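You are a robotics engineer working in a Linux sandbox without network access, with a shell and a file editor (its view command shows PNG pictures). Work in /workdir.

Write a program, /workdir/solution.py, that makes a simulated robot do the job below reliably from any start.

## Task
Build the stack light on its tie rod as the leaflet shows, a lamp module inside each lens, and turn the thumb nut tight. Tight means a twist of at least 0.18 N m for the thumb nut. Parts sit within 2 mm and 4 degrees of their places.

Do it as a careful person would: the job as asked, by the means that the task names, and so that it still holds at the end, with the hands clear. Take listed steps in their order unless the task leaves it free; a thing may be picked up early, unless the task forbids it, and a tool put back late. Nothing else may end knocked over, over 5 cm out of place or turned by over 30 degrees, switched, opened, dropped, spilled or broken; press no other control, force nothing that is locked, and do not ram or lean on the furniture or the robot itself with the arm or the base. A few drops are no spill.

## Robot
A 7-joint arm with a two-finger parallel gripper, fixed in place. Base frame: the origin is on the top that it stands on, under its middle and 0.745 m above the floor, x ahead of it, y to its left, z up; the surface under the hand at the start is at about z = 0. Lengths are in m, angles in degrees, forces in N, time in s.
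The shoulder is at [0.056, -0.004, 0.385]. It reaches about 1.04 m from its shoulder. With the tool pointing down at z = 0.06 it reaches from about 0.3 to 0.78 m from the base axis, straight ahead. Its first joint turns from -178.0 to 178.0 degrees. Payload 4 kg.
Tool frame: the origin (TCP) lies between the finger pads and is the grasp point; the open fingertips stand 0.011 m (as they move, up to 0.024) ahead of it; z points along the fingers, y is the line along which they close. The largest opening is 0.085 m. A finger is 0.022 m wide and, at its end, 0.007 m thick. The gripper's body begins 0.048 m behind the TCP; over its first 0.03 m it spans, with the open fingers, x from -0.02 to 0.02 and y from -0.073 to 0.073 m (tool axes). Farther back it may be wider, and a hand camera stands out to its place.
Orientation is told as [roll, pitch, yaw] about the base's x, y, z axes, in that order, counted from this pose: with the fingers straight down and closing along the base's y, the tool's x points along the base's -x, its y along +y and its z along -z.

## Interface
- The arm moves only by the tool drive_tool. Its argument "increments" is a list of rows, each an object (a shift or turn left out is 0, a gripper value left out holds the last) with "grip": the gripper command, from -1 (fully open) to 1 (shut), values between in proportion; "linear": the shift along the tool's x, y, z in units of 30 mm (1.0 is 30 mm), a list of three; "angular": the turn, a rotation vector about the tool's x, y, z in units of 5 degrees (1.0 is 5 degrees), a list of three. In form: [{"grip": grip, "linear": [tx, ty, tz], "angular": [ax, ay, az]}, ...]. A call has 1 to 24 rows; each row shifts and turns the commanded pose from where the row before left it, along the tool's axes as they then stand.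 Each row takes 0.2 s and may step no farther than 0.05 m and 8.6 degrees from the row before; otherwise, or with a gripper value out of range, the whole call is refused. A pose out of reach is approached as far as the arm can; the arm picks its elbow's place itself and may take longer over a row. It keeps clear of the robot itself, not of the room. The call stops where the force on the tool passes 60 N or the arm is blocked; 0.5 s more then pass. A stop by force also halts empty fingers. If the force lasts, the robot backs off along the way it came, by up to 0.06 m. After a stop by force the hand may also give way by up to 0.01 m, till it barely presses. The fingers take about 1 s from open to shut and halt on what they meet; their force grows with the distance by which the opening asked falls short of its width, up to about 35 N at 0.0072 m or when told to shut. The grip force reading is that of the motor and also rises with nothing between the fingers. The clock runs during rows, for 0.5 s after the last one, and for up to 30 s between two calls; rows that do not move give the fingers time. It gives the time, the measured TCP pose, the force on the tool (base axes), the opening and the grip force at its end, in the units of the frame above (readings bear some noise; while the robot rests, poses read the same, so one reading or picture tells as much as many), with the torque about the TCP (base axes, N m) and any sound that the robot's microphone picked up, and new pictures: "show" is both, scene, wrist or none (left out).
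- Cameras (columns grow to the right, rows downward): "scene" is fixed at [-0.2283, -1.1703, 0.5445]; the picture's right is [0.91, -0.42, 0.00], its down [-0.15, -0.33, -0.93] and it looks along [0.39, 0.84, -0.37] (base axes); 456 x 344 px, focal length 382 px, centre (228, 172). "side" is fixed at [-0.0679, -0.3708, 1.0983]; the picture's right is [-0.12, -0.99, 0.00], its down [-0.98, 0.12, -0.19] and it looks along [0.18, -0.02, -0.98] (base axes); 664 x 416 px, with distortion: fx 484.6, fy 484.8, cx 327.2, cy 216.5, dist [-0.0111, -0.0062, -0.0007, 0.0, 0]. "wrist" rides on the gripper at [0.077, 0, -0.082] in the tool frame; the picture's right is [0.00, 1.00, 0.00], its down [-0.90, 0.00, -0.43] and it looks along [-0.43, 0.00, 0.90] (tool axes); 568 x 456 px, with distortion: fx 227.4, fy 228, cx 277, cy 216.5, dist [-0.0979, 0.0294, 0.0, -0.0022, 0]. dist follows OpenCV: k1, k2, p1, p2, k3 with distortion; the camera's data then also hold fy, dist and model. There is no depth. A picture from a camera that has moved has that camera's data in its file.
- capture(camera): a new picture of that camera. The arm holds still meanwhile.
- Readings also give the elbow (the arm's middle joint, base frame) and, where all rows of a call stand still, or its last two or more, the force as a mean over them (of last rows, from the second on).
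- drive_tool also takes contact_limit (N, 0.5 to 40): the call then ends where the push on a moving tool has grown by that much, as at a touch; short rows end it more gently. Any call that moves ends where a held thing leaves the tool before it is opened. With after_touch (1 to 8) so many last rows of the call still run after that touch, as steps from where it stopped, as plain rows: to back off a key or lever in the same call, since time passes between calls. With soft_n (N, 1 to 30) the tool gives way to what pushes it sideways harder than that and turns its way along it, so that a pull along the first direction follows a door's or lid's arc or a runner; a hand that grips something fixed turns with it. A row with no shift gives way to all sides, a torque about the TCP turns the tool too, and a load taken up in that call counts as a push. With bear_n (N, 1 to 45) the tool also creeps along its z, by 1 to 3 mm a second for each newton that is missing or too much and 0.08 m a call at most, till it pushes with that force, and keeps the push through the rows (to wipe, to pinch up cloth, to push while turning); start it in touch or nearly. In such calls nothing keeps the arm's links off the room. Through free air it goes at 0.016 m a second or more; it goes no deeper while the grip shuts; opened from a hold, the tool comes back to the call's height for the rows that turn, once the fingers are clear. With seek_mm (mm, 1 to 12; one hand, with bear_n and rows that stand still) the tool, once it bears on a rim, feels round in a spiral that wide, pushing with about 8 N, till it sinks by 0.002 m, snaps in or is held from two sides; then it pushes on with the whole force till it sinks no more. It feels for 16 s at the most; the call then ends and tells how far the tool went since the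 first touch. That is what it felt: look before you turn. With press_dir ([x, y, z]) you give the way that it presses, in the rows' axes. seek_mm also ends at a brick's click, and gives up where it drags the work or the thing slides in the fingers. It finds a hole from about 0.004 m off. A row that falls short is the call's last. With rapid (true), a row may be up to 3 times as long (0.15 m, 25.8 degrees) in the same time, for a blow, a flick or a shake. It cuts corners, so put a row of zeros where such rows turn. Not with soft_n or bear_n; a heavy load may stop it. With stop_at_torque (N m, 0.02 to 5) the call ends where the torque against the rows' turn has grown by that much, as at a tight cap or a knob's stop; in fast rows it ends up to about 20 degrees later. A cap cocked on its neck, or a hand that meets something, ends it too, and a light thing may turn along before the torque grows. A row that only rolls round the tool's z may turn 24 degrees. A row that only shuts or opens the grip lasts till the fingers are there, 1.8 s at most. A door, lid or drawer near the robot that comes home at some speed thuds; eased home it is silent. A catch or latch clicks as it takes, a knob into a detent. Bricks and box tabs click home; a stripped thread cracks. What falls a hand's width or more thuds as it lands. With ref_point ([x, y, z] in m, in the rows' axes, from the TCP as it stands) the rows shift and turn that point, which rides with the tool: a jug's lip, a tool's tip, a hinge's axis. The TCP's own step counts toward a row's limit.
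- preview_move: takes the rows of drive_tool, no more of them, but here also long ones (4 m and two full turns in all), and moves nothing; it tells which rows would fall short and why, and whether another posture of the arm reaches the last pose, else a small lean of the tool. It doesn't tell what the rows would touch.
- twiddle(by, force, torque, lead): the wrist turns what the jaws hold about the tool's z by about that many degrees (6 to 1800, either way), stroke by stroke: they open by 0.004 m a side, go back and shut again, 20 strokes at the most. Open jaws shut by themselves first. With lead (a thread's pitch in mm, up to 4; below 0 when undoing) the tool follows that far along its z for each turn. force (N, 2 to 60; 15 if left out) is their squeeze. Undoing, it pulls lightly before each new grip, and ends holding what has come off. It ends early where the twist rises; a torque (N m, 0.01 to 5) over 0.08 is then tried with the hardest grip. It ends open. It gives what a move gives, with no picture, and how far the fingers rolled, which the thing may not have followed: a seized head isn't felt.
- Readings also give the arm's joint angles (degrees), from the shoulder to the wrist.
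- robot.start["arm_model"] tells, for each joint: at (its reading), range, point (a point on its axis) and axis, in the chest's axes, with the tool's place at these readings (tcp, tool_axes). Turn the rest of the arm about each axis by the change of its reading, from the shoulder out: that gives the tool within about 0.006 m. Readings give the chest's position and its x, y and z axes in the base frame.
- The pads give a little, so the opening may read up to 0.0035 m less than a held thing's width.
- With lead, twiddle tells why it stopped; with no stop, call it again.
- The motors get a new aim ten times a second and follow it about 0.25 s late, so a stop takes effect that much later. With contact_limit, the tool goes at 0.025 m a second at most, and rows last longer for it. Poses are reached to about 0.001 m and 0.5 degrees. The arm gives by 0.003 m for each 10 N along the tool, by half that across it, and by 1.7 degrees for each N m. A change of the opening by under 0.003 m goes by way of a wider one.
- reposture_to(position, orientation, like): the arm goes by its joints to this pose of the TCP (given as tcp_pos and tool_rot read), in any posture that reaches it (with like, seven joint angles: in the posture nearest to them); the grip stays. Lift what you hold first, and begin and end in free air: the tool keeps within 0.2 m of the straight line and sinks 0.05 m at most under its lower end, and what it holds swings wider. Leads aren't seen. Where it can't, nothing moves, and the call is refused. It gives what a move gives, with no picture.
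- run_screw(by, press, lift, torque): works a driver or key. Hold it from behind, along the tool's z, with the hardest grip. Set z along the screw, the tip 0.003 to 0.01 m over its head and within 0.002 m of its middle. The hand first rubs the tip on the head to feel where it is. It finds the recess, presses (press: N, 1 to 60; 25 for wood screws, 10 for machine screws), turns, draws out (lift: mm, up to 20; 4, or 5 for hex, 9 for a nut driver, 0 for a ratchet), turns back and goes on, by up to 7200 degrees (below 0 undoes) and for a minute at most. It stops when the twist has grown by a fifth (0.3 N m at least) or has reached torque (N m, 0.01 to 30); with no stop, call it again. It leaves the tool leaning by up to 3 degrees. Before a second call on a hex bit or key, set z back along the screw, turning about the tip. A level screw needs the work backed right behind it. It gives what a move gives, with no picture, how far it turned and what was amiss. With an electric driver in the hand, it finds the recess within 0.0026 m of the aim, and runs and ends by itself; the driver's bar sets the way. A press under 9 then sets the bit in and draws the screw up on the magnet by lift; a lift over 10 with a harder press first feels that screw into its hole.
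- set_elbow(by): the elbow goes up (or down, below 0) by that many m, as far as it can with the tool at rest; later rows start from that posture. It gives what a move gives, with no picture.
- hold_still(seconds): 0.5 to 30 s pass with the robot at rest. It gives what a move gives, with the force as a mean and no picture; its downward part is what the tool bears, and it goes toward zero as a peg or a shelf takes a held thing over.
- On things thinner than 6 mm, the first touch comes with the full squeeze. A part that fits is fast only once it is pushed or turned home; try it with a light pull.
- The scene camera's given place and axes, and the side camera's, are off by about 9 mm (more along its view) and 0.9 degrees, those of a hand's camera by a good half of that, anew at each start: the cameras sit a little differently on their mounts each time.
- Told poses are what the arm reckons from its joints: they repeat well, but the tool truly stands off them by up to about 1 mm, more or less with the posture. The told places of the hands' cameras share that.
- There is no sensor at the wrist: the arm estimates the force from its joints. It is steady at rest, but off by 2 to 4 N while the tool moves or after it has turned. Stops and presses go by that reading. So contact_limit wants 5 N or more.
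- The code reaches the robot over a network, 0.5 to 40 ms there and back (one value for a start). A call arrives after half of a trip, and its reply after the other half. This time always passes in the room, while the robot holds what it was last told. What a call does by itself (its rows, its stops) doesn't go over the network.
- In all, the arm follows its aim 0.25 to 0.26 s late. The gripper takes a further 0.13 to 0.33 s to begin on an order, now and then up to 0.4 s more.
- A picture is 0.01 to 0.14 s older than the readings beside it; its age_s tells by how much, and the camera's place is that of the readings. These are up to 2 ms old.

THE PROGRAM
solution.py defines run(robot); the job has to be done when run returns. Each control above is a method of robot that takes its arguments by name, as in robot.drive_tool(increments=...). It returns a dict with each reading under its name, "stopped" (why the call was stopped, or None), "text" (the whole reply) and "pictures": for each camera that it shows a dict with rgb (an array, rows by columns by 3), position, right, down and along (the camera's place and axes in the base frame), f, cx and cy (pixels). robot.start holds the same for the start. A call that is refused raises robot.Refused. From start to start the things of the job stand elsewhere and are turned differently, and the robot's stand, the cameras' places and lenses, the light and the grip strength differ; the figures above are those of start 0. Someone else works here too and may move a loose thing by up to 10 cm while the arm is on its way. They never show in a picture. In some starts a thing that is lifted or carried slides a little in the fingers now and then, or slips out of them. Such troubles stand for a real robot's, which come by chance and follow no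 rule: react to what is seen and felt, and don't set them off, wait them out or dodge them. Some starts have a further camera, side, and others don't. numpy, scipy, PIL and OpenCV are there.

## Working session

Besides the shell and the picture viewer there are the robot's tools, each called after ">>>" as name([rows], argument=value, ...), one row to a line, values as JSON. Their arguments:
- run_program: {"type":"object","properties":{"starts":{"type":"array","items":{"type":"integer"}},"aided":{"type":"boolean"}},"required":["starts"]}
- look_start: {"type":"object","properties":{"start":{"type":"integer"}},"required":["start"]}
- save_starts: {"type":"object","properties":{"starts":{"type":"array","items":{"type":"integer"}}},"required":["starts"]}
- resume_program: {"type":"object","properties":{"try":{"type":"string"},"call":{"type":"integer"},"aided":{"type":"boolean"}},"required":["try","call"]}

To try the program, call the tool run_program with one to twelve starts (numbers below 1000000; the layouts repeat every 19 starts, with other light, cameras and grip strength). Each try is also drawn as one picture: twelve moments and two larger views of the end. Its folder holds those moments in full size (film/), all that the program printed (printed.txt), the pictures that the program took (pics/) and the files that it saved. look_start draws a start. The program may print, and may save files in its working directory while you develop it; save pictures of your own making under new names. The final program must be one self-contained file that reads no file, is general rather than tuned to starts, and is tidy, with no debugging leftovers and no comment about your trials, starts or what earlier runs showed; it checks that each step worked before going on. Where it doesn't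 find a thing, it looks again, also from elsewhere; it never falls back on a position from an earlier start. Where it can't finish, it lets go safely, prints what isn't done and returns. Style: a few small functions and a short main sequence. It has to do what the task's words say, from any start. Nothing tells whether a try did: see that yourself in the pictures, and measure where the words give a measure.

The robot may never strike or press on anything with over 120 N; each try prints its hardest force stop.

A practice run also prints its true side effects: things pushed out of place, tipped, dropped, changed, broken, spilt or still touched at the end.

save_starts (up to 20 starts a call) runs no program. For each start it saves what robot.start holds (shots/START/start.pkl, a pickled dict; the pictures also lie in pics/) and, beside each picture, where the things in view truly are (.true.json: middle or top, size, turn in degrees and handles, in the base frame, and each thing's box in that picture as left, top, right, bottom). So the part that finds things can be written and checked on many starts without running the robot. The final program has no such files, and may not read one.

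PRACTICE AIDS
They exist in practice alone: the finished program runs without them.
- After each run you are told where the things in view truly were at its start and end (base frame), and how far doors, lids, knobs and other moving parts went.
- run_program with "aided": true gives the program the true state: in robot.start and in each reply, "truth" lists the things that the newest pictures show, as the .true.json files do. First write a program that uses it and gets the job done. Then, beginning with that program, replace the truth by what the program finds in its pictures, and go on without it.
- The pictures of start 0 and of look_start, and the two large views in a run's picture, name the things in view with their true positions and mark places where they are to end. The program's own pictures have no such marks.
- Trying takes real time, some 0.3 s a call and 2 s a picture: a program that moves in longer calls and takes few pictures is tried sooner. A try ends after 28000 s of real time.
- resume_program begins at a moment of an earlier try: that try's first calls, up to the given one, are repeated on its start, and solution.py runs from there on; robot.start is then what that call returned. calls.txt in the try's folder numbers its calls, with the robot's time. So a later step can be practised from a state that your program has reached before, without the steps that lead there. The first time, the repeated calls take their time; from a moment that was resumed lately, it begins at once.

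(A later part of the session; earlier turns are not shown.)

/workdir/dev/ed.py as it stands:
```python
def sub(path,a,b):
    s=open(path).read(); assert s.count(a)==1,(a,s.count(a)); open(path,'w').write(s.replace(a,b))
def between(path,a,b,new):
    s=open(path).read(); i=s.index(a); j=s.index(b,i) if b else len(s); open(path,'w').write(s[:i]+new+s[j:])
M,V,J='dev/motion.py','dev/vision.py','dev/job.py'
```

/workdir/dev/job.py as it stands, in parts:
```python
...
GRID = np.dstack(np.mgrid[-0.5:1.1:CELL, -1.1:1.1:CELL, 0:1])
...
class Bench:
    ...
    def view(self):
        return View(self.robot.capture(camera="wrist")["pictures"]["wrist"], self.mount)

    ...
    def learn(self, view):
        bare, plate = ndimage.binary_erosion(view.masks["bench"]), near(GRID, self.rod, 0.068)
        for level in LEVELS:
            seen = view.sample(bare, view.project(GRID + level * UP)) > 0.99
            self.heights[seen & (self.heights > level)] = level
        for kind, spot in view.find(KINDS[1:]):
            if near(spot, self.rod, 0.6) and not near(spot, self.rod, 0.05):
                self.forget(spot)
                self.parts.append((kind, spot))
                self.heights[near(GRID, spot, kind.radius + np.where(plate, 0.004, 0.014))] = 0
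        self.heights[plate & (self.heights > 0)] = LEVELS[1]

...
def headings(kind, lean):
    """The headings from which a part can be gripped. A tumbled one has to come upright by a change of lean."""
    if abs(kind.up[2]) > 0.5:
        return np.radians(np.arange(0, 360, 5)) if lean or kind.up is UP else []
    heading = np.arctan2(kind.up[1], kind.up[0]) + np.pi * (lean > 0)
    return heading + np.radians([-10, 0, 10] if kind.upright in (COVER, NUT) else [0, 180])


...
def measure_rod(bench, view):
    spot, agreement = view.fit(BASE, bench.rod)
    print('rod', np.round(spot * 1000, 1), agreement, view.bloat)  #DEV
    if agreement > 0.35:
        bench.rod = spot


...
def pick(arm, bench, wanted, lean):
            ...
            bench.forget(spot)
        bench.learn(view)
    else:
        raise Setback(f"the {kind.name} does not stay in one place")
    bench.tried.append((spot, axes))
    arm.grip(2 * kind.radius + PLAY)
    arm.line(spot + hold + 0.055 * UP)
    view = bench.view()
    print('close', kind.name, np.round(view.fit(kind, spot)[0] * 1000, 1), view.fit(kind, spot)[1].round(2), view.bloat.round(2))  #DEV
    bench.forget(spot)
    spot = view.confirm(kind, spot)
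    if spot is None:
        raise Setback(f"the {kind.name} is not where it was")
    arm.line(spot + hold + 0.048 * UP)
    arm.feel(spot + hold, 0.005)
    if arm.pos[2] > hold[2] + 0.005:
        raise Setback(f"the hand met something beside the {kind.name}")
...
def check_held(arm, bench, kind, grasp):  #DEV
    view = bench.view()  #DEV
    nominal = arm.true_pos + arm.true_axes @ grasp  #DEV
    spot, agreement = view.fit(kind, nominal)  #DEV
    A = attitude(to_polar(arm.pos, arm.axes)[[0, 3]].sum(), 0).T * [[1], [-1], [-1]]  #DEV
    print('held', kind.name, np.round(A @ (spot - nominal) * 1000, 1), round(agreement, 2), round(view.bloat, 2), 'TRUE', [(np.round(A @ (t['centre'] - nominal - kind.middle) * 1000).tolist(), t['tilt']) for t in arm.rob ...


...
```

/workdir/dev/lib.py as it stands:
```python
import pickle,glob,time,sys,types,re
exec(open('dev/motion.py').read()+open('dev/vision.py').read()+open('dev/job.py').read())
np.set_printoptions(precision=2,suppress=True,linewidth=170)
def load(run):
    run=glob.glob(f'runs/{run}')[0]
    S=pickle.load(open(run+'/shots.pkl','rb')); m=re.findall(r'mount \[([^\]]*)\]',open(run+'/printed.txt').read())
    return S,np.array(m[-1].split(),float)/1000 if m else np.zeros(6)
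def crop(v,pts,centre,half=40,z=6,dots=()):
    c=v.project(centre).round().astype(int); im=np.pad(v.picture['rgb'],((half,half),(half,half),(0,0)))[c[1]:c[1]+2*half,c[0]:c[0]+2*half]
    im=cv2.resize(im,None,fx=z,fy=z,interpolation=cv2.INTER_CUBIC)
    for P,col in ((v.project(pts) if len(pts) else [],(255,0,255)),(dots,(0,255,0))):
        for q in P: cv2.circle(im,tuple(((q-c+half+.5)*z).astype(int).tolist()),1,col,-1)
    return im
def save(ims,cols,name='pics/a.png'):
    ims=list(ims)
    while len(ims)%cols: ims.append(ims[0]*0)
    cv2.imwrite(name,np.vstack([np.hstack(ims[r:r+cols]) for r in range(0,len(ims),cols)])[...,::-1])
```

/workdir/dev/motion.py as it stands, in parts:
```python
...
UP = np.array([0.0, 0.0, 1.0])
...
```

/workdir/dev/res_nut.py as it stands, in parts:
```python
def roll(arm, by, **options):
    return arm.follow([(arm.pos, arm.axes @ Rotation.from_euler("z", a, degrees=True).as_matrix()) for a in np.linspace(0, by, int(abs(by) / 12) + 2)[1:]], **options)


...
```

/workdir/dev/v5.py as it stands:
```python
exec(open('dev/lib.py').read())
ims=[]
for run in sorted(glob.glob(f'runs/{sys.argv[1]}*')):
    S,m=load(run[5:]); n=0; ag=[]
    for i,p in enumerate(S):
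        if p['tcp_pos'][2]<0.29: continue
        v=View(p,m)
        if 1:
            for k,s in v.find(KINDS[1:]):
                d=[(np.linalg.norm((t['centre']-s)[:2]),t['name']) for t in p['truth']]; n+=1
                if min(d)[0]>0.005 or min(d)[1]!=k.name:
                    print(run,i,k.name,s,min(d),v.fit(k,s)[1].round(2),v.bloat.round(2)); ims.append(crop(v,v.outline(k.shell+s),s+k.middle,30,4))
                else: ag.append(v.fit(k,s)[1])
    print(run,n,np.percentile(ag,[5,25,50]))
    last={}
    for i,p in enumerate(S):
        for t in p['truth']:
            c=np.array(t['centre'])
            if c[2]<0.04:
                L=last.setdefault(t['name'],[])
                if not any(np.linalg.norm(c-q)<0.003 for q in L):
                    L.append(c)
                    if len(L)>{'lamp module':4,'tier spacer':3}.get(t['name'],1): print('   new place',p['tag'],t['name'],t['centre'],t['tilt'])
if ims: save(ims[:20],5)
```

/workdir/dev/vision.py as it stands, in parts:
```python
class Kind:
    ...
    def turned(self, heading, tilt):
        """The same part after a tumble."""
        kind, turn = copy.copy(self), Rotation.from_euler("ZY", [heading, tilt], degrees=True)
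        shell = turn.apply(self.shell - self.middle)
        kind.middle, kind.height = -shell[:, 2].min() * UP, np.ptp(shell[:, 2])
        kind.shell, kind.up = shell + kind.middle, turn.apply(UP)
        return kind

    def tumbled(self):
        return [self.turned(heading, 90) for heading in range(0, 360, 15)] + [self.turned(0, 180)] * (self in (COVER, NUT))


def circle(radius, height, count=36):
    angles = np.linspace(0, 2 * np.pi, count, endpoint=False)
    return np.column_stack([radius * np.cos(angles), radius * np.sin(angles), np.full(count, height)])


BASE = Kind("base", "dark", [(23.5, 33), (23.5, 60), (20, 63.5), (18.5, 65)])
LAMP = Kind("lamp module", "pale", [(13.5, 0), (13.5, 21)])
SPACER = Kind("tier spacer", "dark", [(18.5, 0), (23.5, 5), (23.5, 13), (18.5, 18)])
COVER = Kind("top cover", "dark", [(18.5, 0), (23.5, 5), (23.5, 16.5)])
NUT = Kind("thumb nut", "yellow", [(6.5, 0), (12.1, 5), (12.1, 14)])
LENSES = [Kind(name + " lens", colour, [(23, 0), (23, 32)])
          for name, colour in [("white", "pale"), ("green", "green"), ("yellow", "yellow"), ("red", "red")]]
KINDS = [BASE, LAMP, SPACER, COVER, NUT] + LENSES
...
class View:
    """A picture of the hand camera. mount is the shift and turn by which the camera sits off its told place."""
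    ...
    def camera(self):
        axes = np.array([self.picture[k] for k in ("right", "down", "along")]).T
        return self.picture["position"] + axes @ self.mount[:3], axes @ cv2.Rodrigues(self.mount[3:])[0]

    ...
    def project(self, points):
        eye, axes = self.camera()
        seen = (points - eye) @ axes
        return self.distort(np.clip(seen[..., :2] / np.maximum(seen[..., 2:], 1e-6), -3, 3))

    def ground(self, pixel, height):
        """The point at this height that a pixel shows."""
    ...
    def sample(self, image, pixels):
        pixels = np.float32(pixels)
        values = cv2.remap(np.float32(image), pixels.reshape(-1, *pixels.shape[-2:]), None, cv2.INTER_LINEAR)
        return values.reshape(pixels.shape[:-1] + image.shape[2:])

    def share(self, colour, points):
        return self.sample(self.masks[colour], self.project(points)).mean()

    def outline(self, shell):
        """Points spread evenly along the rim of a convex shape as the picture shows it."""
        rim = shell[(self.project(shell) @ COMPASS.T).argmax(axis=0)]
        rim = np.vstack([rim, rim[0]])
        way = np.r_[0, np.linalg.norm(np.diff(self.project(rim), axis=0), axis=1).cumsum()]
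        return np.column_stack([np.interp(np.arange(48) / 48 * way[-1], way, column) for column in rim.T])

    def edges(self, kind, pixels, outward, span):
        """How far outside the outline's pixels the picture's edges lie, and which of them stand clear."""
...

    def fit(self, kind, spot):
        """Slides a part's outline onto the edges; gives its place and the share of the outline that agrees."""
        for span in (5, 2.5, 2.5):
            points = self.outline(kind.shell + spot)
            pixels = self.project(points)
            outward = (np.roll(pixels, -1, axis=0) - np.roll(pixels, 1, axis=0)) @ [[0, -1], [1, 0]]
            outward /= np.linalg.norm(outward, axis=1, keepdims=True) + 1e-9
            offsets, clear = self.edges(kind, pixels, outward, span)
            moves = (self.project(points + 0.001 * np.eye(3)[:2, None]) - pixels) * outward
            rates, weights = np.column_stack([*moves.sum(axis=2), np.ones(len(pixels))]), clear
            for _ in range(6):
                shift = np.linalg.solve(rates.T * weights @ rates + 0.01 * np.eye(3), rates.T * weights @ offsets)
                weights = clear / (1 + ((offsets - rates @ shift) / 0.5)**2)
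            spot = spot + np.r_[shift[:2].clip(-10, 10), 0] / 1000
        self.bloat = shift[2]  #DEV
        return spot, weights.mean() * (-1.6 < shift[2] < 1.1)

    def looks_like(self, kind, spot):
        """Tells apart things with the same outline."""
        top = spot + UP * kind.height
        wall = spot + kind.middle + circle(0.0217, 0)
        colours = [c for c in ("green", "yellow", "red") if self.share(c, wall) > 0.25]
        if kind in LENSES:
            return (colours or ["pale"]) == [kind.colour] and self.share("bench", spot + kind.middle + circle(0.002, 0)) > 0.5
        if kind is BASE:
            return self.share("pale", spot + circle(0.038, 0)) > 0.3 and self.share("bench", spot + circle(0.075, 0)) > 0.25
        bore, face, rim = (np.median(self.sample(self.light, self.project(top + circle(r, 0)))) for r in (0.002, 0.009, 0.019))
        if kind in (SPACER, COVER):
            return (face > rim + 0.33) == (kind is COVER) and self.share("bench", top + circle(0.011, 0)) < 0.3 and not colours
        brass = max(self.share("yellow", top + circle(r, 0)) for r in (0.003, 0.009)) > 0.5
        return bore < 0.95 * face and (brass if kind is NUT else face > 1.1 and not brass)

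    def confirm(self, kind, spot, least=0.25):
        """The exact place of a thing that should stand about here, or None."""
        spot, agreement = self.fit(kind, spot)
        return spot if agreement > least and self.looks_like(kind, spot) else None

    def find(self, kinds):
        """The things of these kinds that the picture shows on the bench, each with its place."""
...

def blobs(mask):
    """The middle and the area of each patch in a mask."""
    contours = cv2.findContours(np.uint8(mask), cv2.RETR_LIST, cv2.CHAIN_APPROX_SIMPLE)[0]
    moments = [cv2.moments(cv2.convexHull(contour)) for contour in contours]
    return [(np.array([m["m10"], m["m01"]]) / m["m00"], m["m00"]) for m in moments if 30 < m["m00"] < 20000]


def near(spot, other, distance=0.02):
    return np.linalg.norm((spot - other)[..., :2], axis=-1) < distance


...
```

```bash
cd /workdir && cat > dev/v7.py <<'E'
# colour statistics inside outlines, by true kind
exec(open('dev/lib.py').read())
import collections
D=collections.defaultdict(list)
for run in sorted(glob.glob('runs/025*')+glob.glob('runs/033*')+glob.glob('runs/029_start5')+glob.glob('runs/030*')+glob.glob('runs/032*')):
    S,m=load(run[5:])
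    for i,p in enumerate(S):
        if 'check_held' in p['tag'] or p['tag'].endswith(' view') or not p['truth']: continue
        v=View(p,m); eye=v.camera()[0]
        for t in p['truth']:
            k=[k for k in KINDS if k.name==t['name']]; c=np.array(t['centre'])
            if not k or c[2]>.03 or np.linalg.norm(eye-c)>1.4*eye[2]: continue
            k=k[0]; q=k if t['tilt']<5 else k.turned(t['yaw']+90,t['tilt'])
            if abs(v.project(c)-[284,200]).max()>190: continue
            s,a=v.fit(q,v.ground(v.project(c),q.middle[2])-q.middle)
            if a<(.5 if t['tilt']!=90 else .35): continue
            inner=s+q.middle+np.vstack([f*(q.shell[::4]-q.middle) for f in (.4,.6,.8)])
            wall=s+q.middle+circle(.0217,0)
            D[(k.name,t['tilt'])].append([v.share(cc,inner) for cc in ('pale','dark','yellow','red','green','bench')]+[*v.sample(v.tint,v.project(wall if k in LENSES and q is k else inner)).mean(0), v.looks_like(k,s)]+[a])
pickle.dump(dict(D),open('dev/v7.pkl','wb'))
print('pale dark yellow red green bench tintR tintG looks agree')
for k in sorted(D):
    A=np.array(D[k],float); print(k,len(A)); print('   ',A.min(0)); print('   ',np.median(A,0)); print('   ',A.max(0))
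E
time python3 dev/v7.py
```

```text
pale dark yellow red green bench tintR tintG looks agree
('green lens', 0) 260
    [ 0.    0.    0.    0.    0.02  0.   -0.22  0.09  0.    0.51]
    [ 0.05  0.    0.    0.    0.4   0.4  -0.17  0.24  1.    0.85]
    [ 0.42  0.42  0.    0.    0.95  0.86 -0.1   0.36  1.    0.98]
('green lens', 90) 8
    [ 0.    0.    0.    0.    0.95  0.   -0.17  0.44  0.    0.72]
    [ 0.    0.    0.    0.    1.    0.   -0.15  0.46  0.    0.77]
    [ 0.05  0.    0.    0.    1.    0.   -0.14  0.51  0.    0.8 ]
('green lens', 180) 14
    [ 0.01  0.    0.    0.    0.05  0.   -0.26 -0.08  0.    0.57]
    [ 0.08  0.    0.    0.    0.19  0.62 -0.23 -0.02  1.    0.9 ]
    [ 0.21  0.15  0.    0.    0.83  0.86 -0.14  0.22  1.    0.98]
('lamp module', 0) 1248
    [ 0.39  0.    0.    0.    0.    0.   -0.11 -0.05  0.    0.5 ]
    [ 0.99  0.01  0.    0.    0.    0.   -0.02  0.    1.    0.87]
    [1.   0.6  0.07 0.   0.   0.25 0.02 0.04 1.   0.98]
('lamp module', 90) 36
    [ 0.74  0.    0.    0.    0.    0.   -0.    0.03  0.    0.47]
    [0.9  0.   0.1  0.   0.   0.   0.09 0.1  0.   0.67]
    [1.   0.04 0.26 0.   0.   0.   0.18 0.16 0.   0.82]
('lamp module', 180) 27
    [ 0.87  0.    0.    0.    0.    0.   -0.04 -0.01  1.    0.54]
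    [ 0.98  0.02  0.    0.    0.    0.   -0.02  0.01  1.    0.9 ]
    [1.   0.12 0.08 0.   0.   0.   0.02 0.04 1.   0.95]
('red lens', 0) 350
    [ 0.09  0.    0.    0.    0.    0.    0.11 -0.06  0.    0.51]
    [ 0.31  0.    0.    0.35  0.    0.33  0.37 -0.03  1.    0.88]
    [0.49 0.55 0.   0.86 0.   0.79 0.63 0.01 1.   0.98]
('thumb nut', 0) 378
    [0.   0.   0.06 0.   0.   0.   0.04 0.05 0.   0.51]
    [0.   0.   1.   0.   0.   0.   0.39 0.31 1.   0.87]
    [0.94 0.42 1.   0.   0.   0.12 0.66 0.51 1.   0.99]
('thumb nut', 90) 19
    [0.   0.   0.89 0.   0.   0.   0.28 0.25 0.   0.41]
    [0.02 0.   0.97 0.   0.   0.   0.41 0.33 0.   0.67]
    [0.06 0.05 1.   0.   0.   0.01 0.57 0.44 1.   0.81]
('thumb nut', 180) 36
    [0.   0.   0.29 0.   0.   0.   0.12 0.11 0.   0.52]
    [0.   0.   0.99 0.   0.   0.   0.36 0.28 1.   0.87]
    [0.71 0.28 1.   0.   0.   0.   0.61 0.47 1.   0.97]
('tier spacer', 0) 921
    [ 0.    0.57  0.    0.    0.    0.   -0.12 -0.05  0.    0.5 ]
    [ 0.    1.    0.    0.    0.    0.   -0.01 -0.    1.    0.88]
    [ 0.25  1.    0.    0.    0.    0.38 -0.    0.01  1.    0.98]
('tier spacer', 90) 8
    [ 0.    0.65  0.    0.    0.    0.   -0.05 -0.02  0.    0.44]
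    [ 0.    0.98  0.    0.    0.    0.01 -0.03 -0.01  0.5   0.69]
    [ 0.35  1.    0.    0.    0.    0.03 -0.01  0.    1.    0.77]
('tier spacer', 180) 2
    [ 0.    1.    0.    0.    0.    0.   -0.01 -0.    1.    0.9 ]
    [ 0.    1.    0.    0.    0.    0.   -0.01  0.    1.    0.9 ]
    [ 0.    1.    0.    0.    0.    0.   -0.01  0.    1.    0.91]
('top cover', 0) 325
    [ 0.4   0.03  0.    0.    0.    0.   -0.1  -0.05  0.    0.5 ]
    [ 0.7   0.29  0.    0.    0.    0.   -0.02  0.01  1.    0.85]
    [0.97 0.6  0.01 0.   0.   0.01 0.01 0.04 1.   0.97]
('top cover', 90) 26
    [ 0.    0.41  0.    0.    0.    0.   -0.2  -0.08  0.    0.49]
    [ 0.    0.95  0.    0.    0.    0.03 -0.03 -0.01  0.    0.64]
    [ 0.1   1.    0.    0.    0.    0.58 -0.01  0.    0.    0.82]
('top cover', 180) 27
    [ 0.    0.68  0.    0.    0.    0.   -0.06 -0.01  0.    0.53]
    [ 0.    1.    0.    0.    0.    0.   -0.02 -0.    0.    0.88]
    [ 0.23  1.    0.    0.    0.    0.08 -0.01 -0.    0.    0.96]
('white lens', 0) 229
    [ 0.1   0.    0.    0.    0.    0.   -0.23 -0.1   0.    0.5 ]
    [ 0.48  0.    0.    0.    0.    0.5  -0.14 -0.05  1.    0.86]
    [ 1.    0.55  0.    0.    0.    0.89 -0.08 -0.02  1.    0.98]
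('white lens', 90) 11
    [ 0.68  0.    0.    0.    0.    0.   -0.1  -0.04  0.    0.47]
    [ 1.    0.    0.    0.    0.    0.   -0.09 -0.03  0.    0.77]
    [ 1.    0.32  0.    0.    0.    0.   -0.06 -0.02  0.    0.83]
('yellow lens', 0) 350
    [0.04 0.   0.   0.   0.   0.   0.13 0.13 0.   0.5 ]
    [0.28 0.   0.36 0.   0.   0.3  0.45 0.33 1.   0.86]
    [0.52 0.52 0.95 0.   0.   0.77 0.78 0.59 1.   0.98]
real	2m0.996s
user	1m58.568s
sys	0m0.885s
```

```bash
cd /workdir && cat > dev/v8.py <<'E'
# cache of views with fitted true parts, for feature tests
exec(open('dev/lib.py').read())
import collections
def samples(names,runs=('025*','033*','029_start5','030*','032*')):
  for run in sorted(sum((glob.glob('runs/'+r) for r in runs),[])):
    S,m=load(run[5:])
    for i,p in enumerate(S):
        if 'check_held' in p['tag'] or p['tag'].endswith(' view') or not p['truth']: continue
        v=None; eye=np.array(p['position'])
        for t in p['truth']:
            k=[k for k in KINDS if k.name==t['name'] and re.search(names,k.name)]; c=np.array(t['centre'])
            if not k or c[2]>.03 or np.linalg.norm(eye-c)>1.4*eye[2]: continue
            v=v or View(p,m)
            k=k[0]; q=k if t['tilt']<5 or (t['tilt']>170 and k not in (NUT,COVER)) else k.turned(t['yaw']+90,t['tilt'])
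            if abs(v.project(c)-[284,200]).max()>190: continue
            yield run,i,v,t,k,q,c
def fit_at(v,q,c): return v.fit(q,v.ground(v.project(c),q.middle[2])-q.middle)
if __name__=='__main__':
  D=collections.defaultdict(list)
  for run,i,v,t,k,q,c in samples('nut|lamp'):
    if t['tilt']==90 or fit_at(v,q,c)[1]<.5: continue
    for as_ in (LAMP,NUT):
        s,a=fit_at(v,as_,c)
        if a<.25: continue
        px=v.project(s+as_.middle+np.vstack([f*(as_.shell[::4]-as_.middle) for f in (.1,.3,.5,.7,.9)]))
        y=v.sample(v.masks['yellow'],px); dim=(v.sample(v.light,px)<1.1)
        D[(k.name,as_.name,v.camera()[0][2]>.3)].append([y.sum()/(np.maximum(y,dim).sum()+1),y.mean(),a,v.looks_like(as_,s)])
  for k in sorted(D): print(k,len(D[k]),'\n',np.percentile(np.array(D[k],float),[0,2,50,98,100],axis=0).T)
E
time python3 dev/v8.py
```

```text
('lamp module', 'lamp module', np.False_) 248 
 [[0.   0.   0.   0.16 0.19]
 [0.   0.   0.   0.04 0.05]
 [0.51 0.52 0.8  0.96 0.97]
 [0.   1.   1.   1.   1.  ]]
('lamp module', 'lamp module', np.True_) 1034 
 [[0.   0.   0.   0.02 0.08]
 [0.   0.   0.   0.   0.02]
 [0.5  0.55 0.88 0.96 0.98]
 [0.   1.   1.   1.   1.  ]]
('lamp module', 'thumb nut', np.False_) 1 
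 [[0.   0.   0.   0.   0.  ]
 [0.   0.   0.   0.   0.  ]
 [0.38 0.38 0.38 0.38 0.38]
 [0.   0.   0.   0.   0.  ]]
('lamp module', 'thumb nut', np.True_) 67 
 [[0.   0.   0.   0.   0.1 ]
 [0.   0.   0.   0.   0.02]
 [0.37 0.4  0.85 0.97 0.97]
 [0.   0.   0.   0.   0.  ]]
('thumb nut', 'lamp module', np.False_) 22 
 [[0.23 0.23 0.77 0.87 0.88]
 [0.23 0.23 0.75 0.86 0.87]
 [0.36 0.38 0.67 0.92 0.96]
 [0.   0.   0.   0.   0.  ]]
('thumb nut', 'lamp module', np.True_) 293 
 [[0.29 0.5  0.86 0.92 0.94]
 [0.14 0.21 0.86 0.92 0.93]
 [0.37 0.47 0.62 0.95 0.98]
 [0.   0.   0.   1.   1.  ]]
('thumb nut', 'thumb nut', np.False_) 74 
 [[0.73 0.74 0.99 1.   1.  ]
 [0.43 0.58 0.99 1.   1.  ]
 [0.51 0.52 0.8  0.94 0.96]
 [0.   0.46 1.   1.   1.  ]]
('thumb nut', 'thumb nut', np.True_) 338 
 [[0.38 0.65 0.98 1.   1.  ]
 [0.19 0.28 0.97 1.   1.  ]
 [0.51 0.57 0.88 0.97 0.99]
 [0.   0.   1.   1.   1.  ]]
real	1m45.589s
user	1m44.470s
sys	0m0.470s
```

```bash
cd /workdir && python3 - <<'E'
exec(open('dev/ed.py').read())
between(V,"    def looks_like(","    def confirm(",'''    def looks_like(self, kind, spot):
        """Tells apart things with the same outline."""
        part, middle, top = kind.upright, spot + kind.middle, spot + kind.height * UP
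        body = middle + np.vstack([size * (kind.shell[::4] - kind.middle) for size in np.arange(0.1, 1, 0.2)])
        if part is BASE:
            return self.share("pale", spot + circle(0.038, 0)) > 0.3 and self.share("bench", spot + circle(0.075, 0)) > 0.25
        if kind.lies():
            return self.share(kind.colour, body) > 0.6
        red, green = self.at(self.tint, middle + circle(0.0217, 0)).mean(axis=0) > 0.05
        wall = ["pale", "green", "red", "yellow"][2 * red + green]
        if part in LENSES:
            return wall == kind.colour and self.share("bench", middle + circle(0.002, 0)) > 0.5
        bore, face, rim = (np.median(self.at(self.light, top + circle(r, 0))) for r in (0.002, 0.009, 0.019))
        if part in (SPACER, COVER):
            return wall == "pale" and (face > rim + 0.33) == (kind is COVER) and self.share("bench", top + circle(0.011, 0)) < 0.3
        brass = self.share("yellow", body) > 0.22 * self.at(self.masks["yellow"] | (self.light < 1.1), body).mean()
        face_lights = self.at(self.light, top + np.vstack([circle(r, 0) for r in (0.006, 0.0075, 0.009, 0.01)]))
        flat = face_lights.std() < 0.16 * face_lights.mean()
        return bore < 0.95 * face and (brass and flat == (kind is NUT) if part is NUT else face > 1.1 and not brass)

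''')
sub(V,'''    def share(self, colour, points):
        return self.sample(self.masks[colour], self.project(points)).mean()
''','''    def at(self, image, points):
        return self.sample(image, self.project(points))

    def share(self, colour, points):
        return self.at(self.masks[colour], points).mean()
''')
sub(V,'''        return [self.turned(heading, 90) for heading in range(0, 360, 15)] + [self.turned(0, 180)] * (self in (COVER, NUT))
''','''        """The other ways in which the part can come to rest."""
        if self in (COVER, NUT):
            return [self.turned(heading, 90) for heading in range(0, 360, 6)] + [self.turned(0, 180)]
        return [self.turned(heading, 90) for heading in range(0, 180, 6)]

    def lies(self):
        return abs(self.up[2]) < 0.5
''')
sub(J,"    if abs(kind.up[2]) > 0.5:\n","    if not kind.lies():\n")
sub(J,"view.sample(bare, view.project(GRID + level * UP))","view.at(bare, GRID + level * UP)")
E
cat > dev/v9.py <<'E'
# recognition with all variants of a kind searched
__name__='x'; exec(open('dev/v8.py').read())
D=collections.defaultdict(collections.Counter); ims=[]; T={k:k.tumbled() for k in KINDS[1:]}
for run,i,v,t,k,q,c in samples(sys.argv[1],sys.argv[2:]):
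    if q is k and (i*7+len(k.name))%5: continue
    got=[(g,s) for g,s in v.find([x for x in KINDS[1:] if not(x is SPACER and k is COVER)]+T[k]) if near(s,c)]
    if not got: res='none'
    else:
        g,s=got[0]; d=g.up@q.up
        res='other '+g.name if g.upright is not k else 'ok' if d>.95 else 'flip' if d<-.95 else 'wrong'
        if res=='flip' and k not in (NUT,COVER): res='ok'
    D[(k.name,t['tilt'],'high' if v.camera()[0][2]>.3 else 'close')][res]+=1
    if res!='ok' and (q is not k or res!='none'):
        g,s=got[0] if got else (q,fit_at(v,q,c)[0])
        im=crop(v,v.outline(g.shell+s),s+g.middle,*((25,8) if v.camera()[0][2]>.3 else (50,4))); cv2.putText(im,'%s %.2f %.2f'%(res,v.fit(g,s)[1],fit_at(v,q,c)[1]),(3,14),0,.5,(255,255,0)); ims.append(im)
for k in sorted(D): print(k,dict(D[k]))
if ims: save(ims[:35],7)
E
time python3 dev/v9.py . 029_start5 '030*' '032*'
```

```text
Still running in the background as job /tmp/bash_jobs.1000/4381d7d6e042 (pid 5836).
```

View /workdir/pics/a.png

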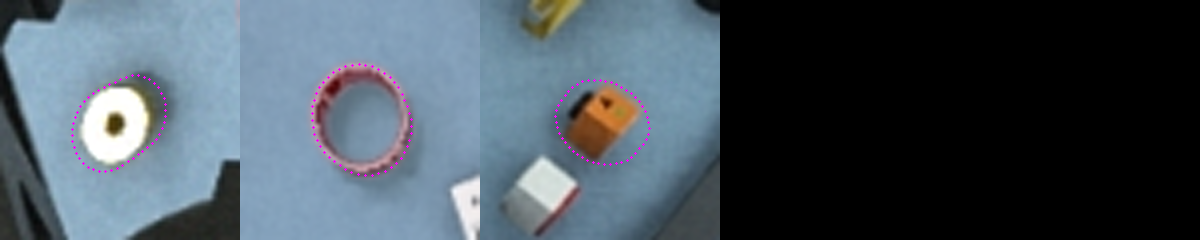

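```bash
cd /workdir && kill -- -$(cat /tmp/bash_jobs.1000/4381d7d6e042/pid); python3 - <<'E'
exec(open('dev/ed.py').read())
sub(V,'''        kind, turn = copy.copy(self), Rotation.from_euler("ZY", [heading, tilt], degrees=True)
''','''        kind, turn = copy.copy(self), Rotation.from_euler("ZY", [heading, tilt], degrees=True)
''')
sub(V,"range(0, 360, 6)","range(0, 360, 30)")
sub(V,"range(0, 180, 6)","range(0, 180, 30)")
between(V,"    def fit(","    def looks_like(",'''    def fit(self, kind, spot):
        """Slides a part's outline onto the edges; gives the share of it that agrees, how the part lies, and where."""
        for span in (5, 5, 2.5, 2.5):
            points = self.outline(kind.shell + spot)
            pixels = self.project(points)
            outward = (np.roll(pixels, -1, axis=0) - np.roll(pixels, 1, axis=0)) @ [[0, -1], [1, 0]]
            outward /= np.linalg.norm(outward, axis=1, keepdims=True) + 1e-9
            offsets, clear = self.edges(kind, pixels, outward, span)
            nudges = [[0.001, 0, 0], [0, 0.001, 0], np.cross(UP, points - spot) * np.radians(3) * kind.lies()]
            moves = [((self.project(points + nudge) - pixels) * outward).sum(axis=1) for nudge in nudges]
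            rates, weights = np.column_stack([*moves, np.ones(len(pixels))]), clear
            for _ in range(6):
                shift = np.linalg.solve(rates.T * weights @ rates + 0.01 * np.eye(4), rates.T * weights @ offsets)
                weights = clear / (1 + ((offsets - rates @ shift) / 0.5)**2)
            x, y, turn, swell = shift.clip(-8, 8)
            kind, spot = kind.turned(3 * turn, 0) if kind.lies() else kind, spot + np.array([x, y, 0]) / 1000
        self.bloat = swell  #DEV
        return weights.mean() * (-1.6 < swell < 1.1), kind, spot

''')
between(V,"    def confirm(","def blobs(",'''    def confirm(self, kind, spot):
        """The exact place of a thing that should stand about here, or None."""
        agreement, kind, spot = self.fit(kind, spot)
        return spot if agreement > 0.25 and self.looks_like(kind, spot) else None

    def find(self, kinds):
        """The things of these kinds that the picture shows on the bench, each with its place."""
        eye, fits, things = self.camera()[0], [], []
        for kind in kinds:
            for pixel, area in blobs(self.masks[kind.colour]) + blobs(~self.masks["bench"]):
                spot = self.ground(pixel, kind.middle[2]) - kind.middle
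                due = cv2.contourArea(np.float32(self.project(self.outline(kind.shell + spot))))
                if np.linalg.norm(eye - spot) < 1.4 * eye[2] and 0.45 * due < area < 1.9 * due:
                    fits.append(self.fit(kind, spot))
        for agreement, kind, spot in sorted(fits, key=lambda fit: -fit[0]):
            taken = any(near(spot, s, max(kind.radius, k.radius) + 0.005) for k, s in things)
            if agreement > 0.5 and not taken and self.looks_like(kind, spot):
                things.append((kind, spot))
        return things


''')
sub(J,'''    spot, agreement = view.fit(BASE, bench.rod)''','''    agreement, _, spot = view.fit(BASE, bench.rod)''')
sub(J,"np.round(view.fit(kind, spot)[0] * 1000, 1), view.fit(kind, spot)[1].round(2)","np.round(view.fit(kind, spot)[2] * 1000, 1), view.fit(kind, spot)[0].round(2)")
sub(J,"    spot, agreement = view.fit(kind, nominal)","    agreement, _, spot = view.fit(kind, nominal)")
sub('dev/v8.py',"return v.fit(q,v.ground(v.project(c),q.middle[2])-q.middle)","return v.fit(q,v.ground(v.project(c),q.middle[2])-q.middle)[::-2]")
sub('dev/v9.py',"v.fit(g,s)[1]","v.fit(g,s)[0]")
s=open('dev/v5.py').read().replace("v.fit(k,s)[1]","v.fit(k,s)[0]").replace("if p['tcp_pos'][2]<0.29:","if p['tcp_pos'][2]<0.29 or not p['truth']:"); open('dev/v5.py','w').write(s)
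E
time timeout 560 python3 dev/v9.py . 029_start5 '030*' '032*'
```

```text
('green lens', 0, 'close') {'ok': 2}
('green lens', 0, 'high') {'ok': 15, 'none': 6}
('green lens', 90, 'close') {'none': 4}
('green lens', 90, 'high') {'none': 4}
('green lens', 180, 'high') {'none': 1, 'ok': 1}
('lamp module', 0, 'close') {'ok': 13, 'none': 6}
('lamp module', 0, 'high') {'ok': 71, 'none': 6}
('lamp module', 90, 'close') {'none': 16}
('lamp module', 90, 'high') {'none': 21}
('lamp module', 180, 'close') {'ok': 2, 'none': 1}
('lamp module', 180, 'high') {'ok': 3}
('red lens', 0, 'close') {'ok': 4}
('red lens', 0, 'high') {'none': 4, 'ok': 21}
('thumb nut', 0, 'high') {'none': 3, 'ok': 10}
('thumb nut', 90, 'close') {'wrong': 2, 'none': 6}
('thumb nut', 90, 'high') {'wrong': 1, 'none': 12}
('thumb nut', 180, 'close') {'ok': 4, 'none': 2}
('thumb nut', 180, 'high') {'ok': 17, 'flip': 11, 'none': 3}
('tier spacer', 0, 'close') {'ok': 6, 'none': 6}
('tier spacer', 0, 'high') {'none': 11, 'ok': 42}
('tier spacer', 90, 'close') {'none': 2}
('tier spacer', 90, 'high') {'none': 6}
('top cover', 0, 'close') {'ok': 1}
('top cover', 0, 'high') {'none': 6, 'ok': 7}
('top cover', 90, 'close') {'none': 12}
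('top cover', 90, 'high') {'none': 19}
('top cover', 180, 'close') {'ok': 7, 'none': 2}
('top cover', 180, 'high') {'ok': 19, 'none': 3}
('white lens', 0, 'close') {'none': 1, 'ok': 2}
('white lens', 0, 'high') {'ok': 11, 'none': 3}
('white lens', 90, 'close') {'none': 3}
('white lens', 90, 'high') {'none': 8}
('yellow lens', 0, 'close') {'ok': 2, 'none': 1}
('yellow lens', 0, 'high') {'ok': 13, 'none': 7}
real	5m45.615s
user	5m44.663s
sys	0m3.076s
```

View /workdir/pics/a.png

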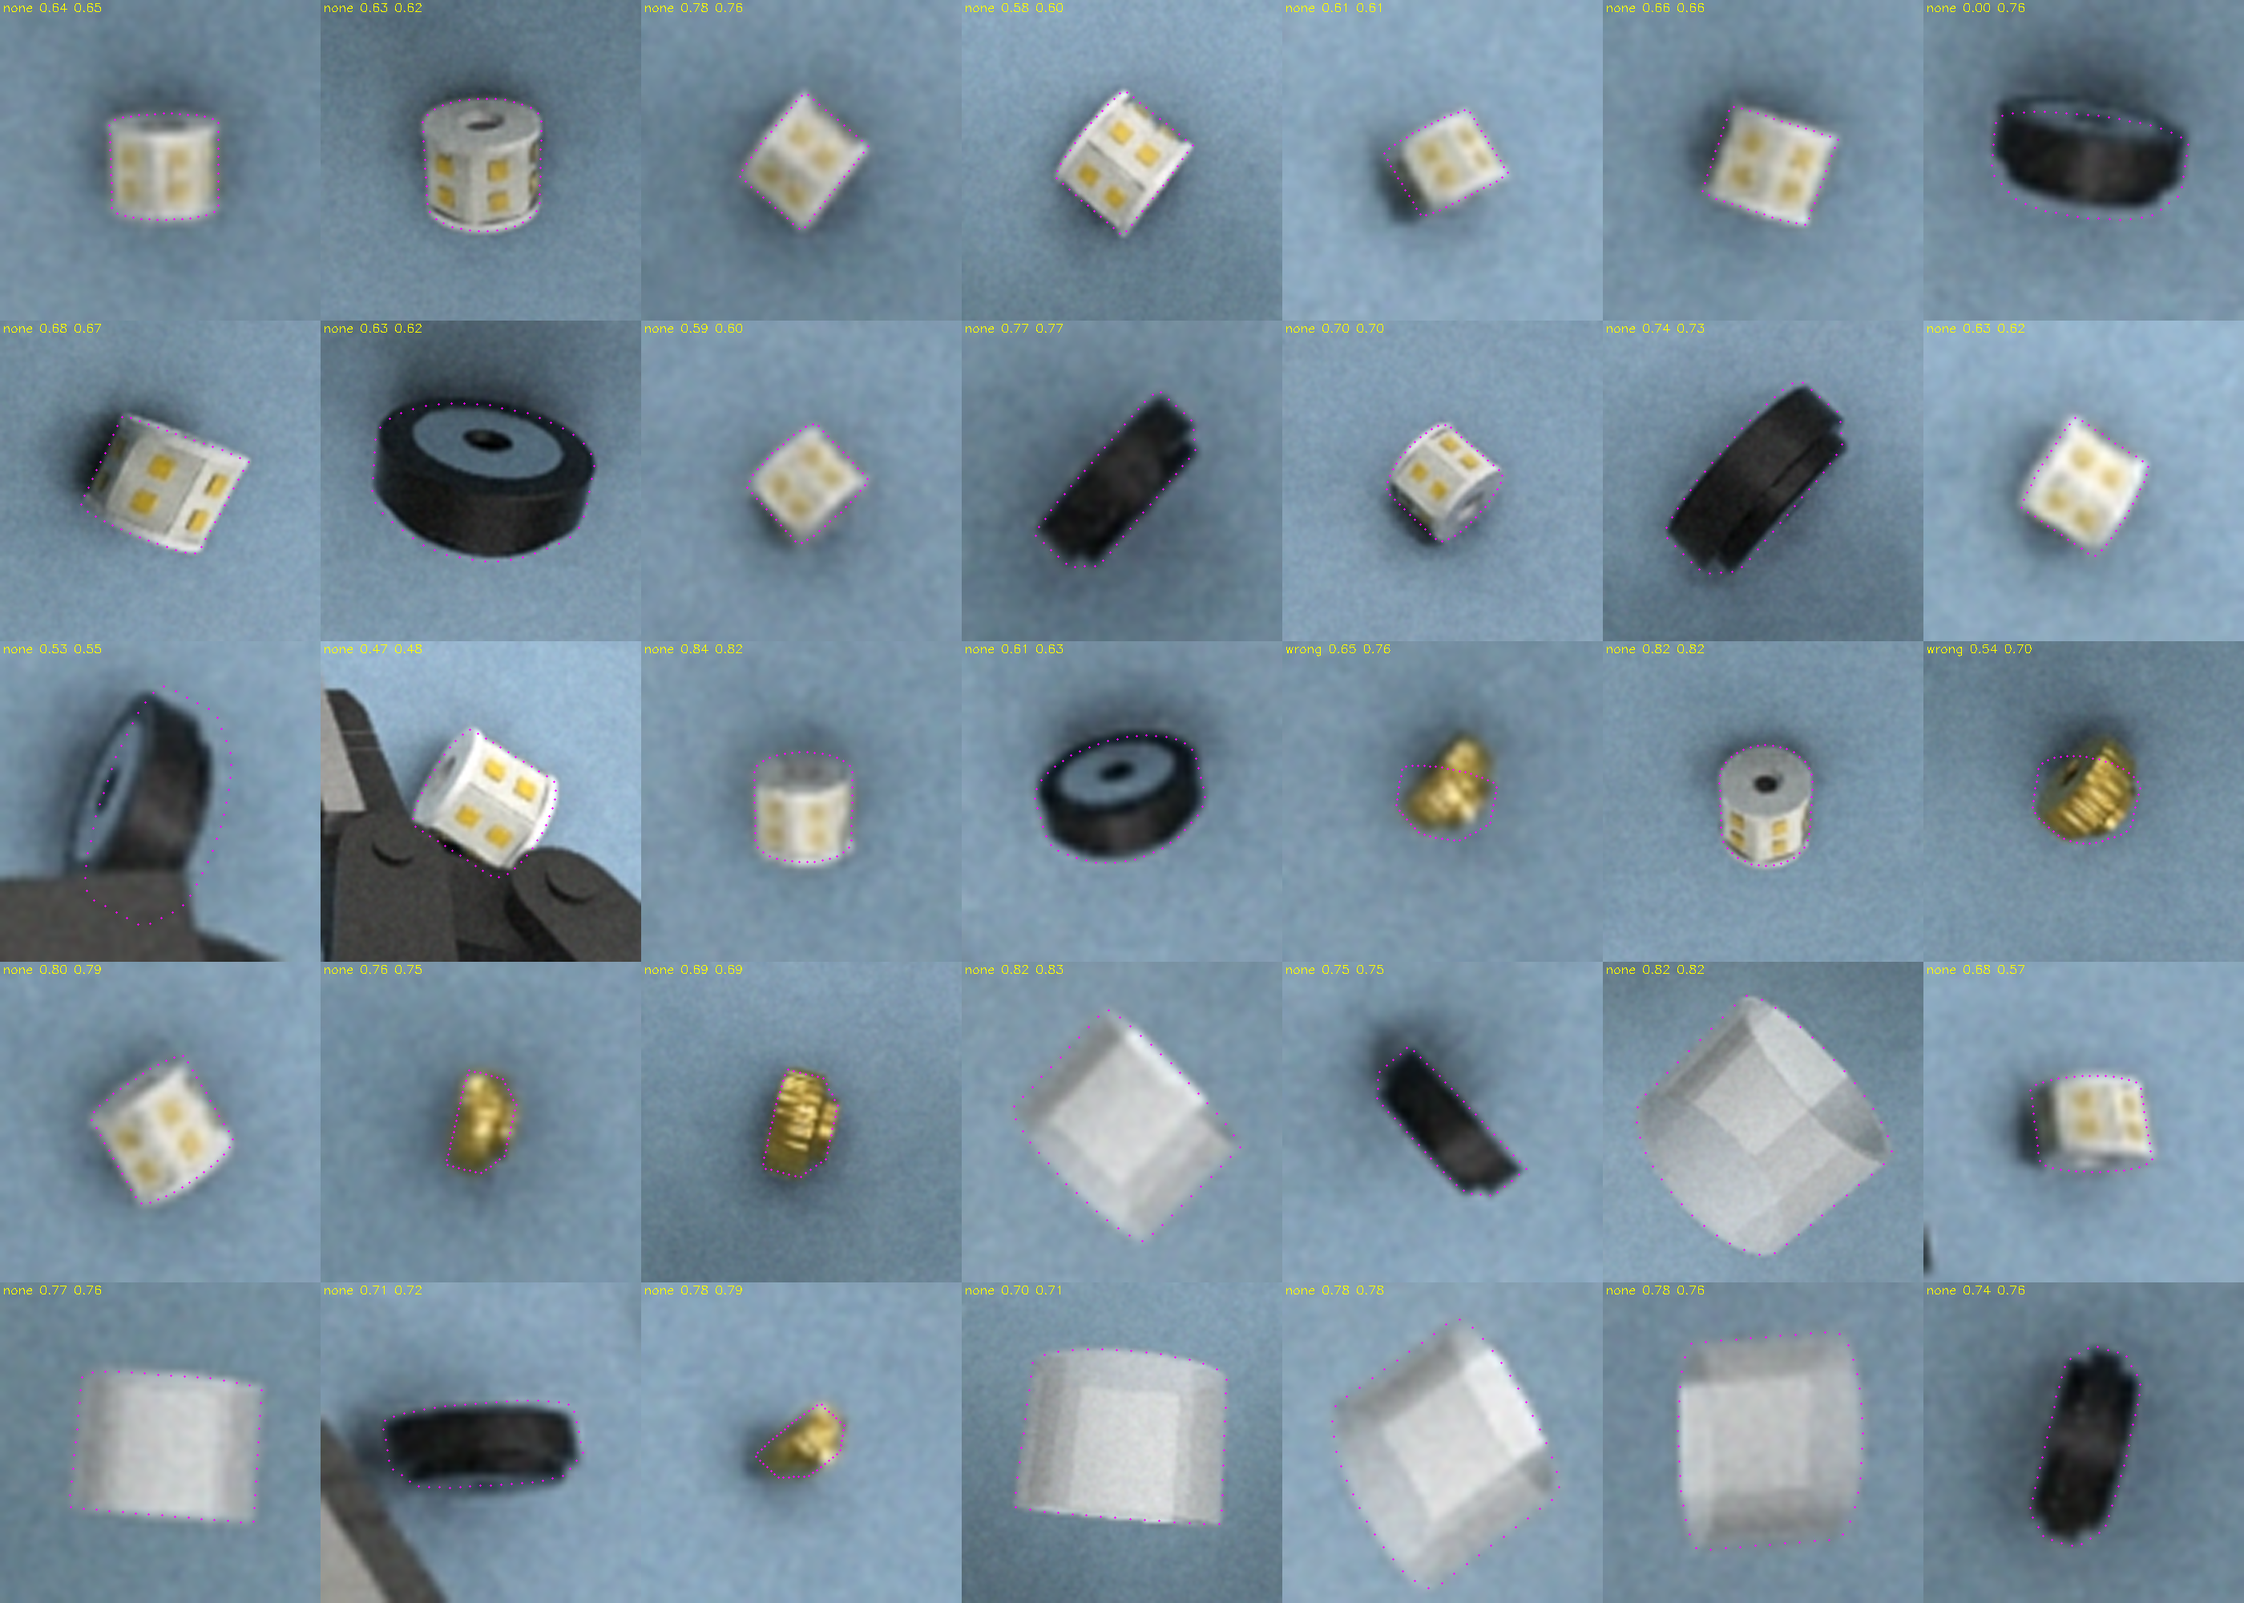

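```bash
cd /workdir && python3 - <<'E'
exec(open('dev/ed.py').read())
sub(V,"turn.apply(UP)","turn.apply(self.up)")
sub(V,'''                due = cv2.contourArea(np.float32(self.project(self.outline(kind.shell + spot))))
                if np.linalg.norm(eye - spot) < 1.4 * eye[2] and 0.45 * due < area < 1.9 * due:
                    fits.append(self.fit(kind, spot))
''','''                if np.linalg.norm(eye - spot) < 1.4 * eye[2]:
                    due = cv2.contourArea(cv2.convexHull(np.float32(self.project(kind.shell[::5] + spot))))
                    if 0.45 * due < area < 1.9 * due:
                        fits.append(self.fit(kind, spot))
''')
sub('dev/v9.py',"    if q is k and (i*7+len(k.name))%5: continue\n","    if q is k and (i*7+len(k.name))%int(__import__('os').environ.get('N',1000)): continue\n")
sub('dev/v9.py',"save(ims[:35],7)","save([cv2.resize(i,(220,220),interpolation=cv2.INTER_AREA) for i in ims[:35]],7)")
sub('dev/v9.py',"(3,14),0,.5,(255,255,0))","(3,28),0,1,(255,255,0),2)")
E
time timeout 560 python3 dev/v9.py . 029_start5 '030*' '032*' | grep -v ', 0,'
```

```text
('green lens', 90, 'close') {'ok': 4}
('green lens', 90, 'high') {'ok': 4}
('lamp module', 90, 'close') {'ok': 13, 'none': 2, 'wrong': 1}
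('lamp module', 90, 'high') {'ok': 18, 'wrong': 2, 'none': 1}
('thumb nut', 90, 'close') {'ok': 6, 'flip': 2}
('thumb nut', 90, 'high') {'ok': 8, 'none': 2, 'wrong': 1, 'flip': 2}
('thumb nut', 180, 'close') {'ok': 4, 'wrong': 2}
('thumb nut', 180, 'high') {'ok': 17, 'flip': 3, 'wrong': 8, 'none': 3}
('tier spacer', 90, 'close') {'ok': 2}
('tier spacer', 90, 'high') {'ok': 4, 'none': 2}
('top cover', 90, 'close') {'ok': 4, 'flip': 8}
('top cover', 90, 'high') {'ok': 10, 'none': 2, 'flip': 7}
('top cover', 180, 'close') {'ok': 7, 'none': 2}
('top cover', 180, 'high') {'ok': 18, 'wrong': 1, 'none': 3}
('white lens', 90, 'close') {'ok': 3}
('white lens', 90, 'high') {'ok': 7, 'none': 1}
real	2m6.197s
user	2m5.143s
sys	0m1.397s
```

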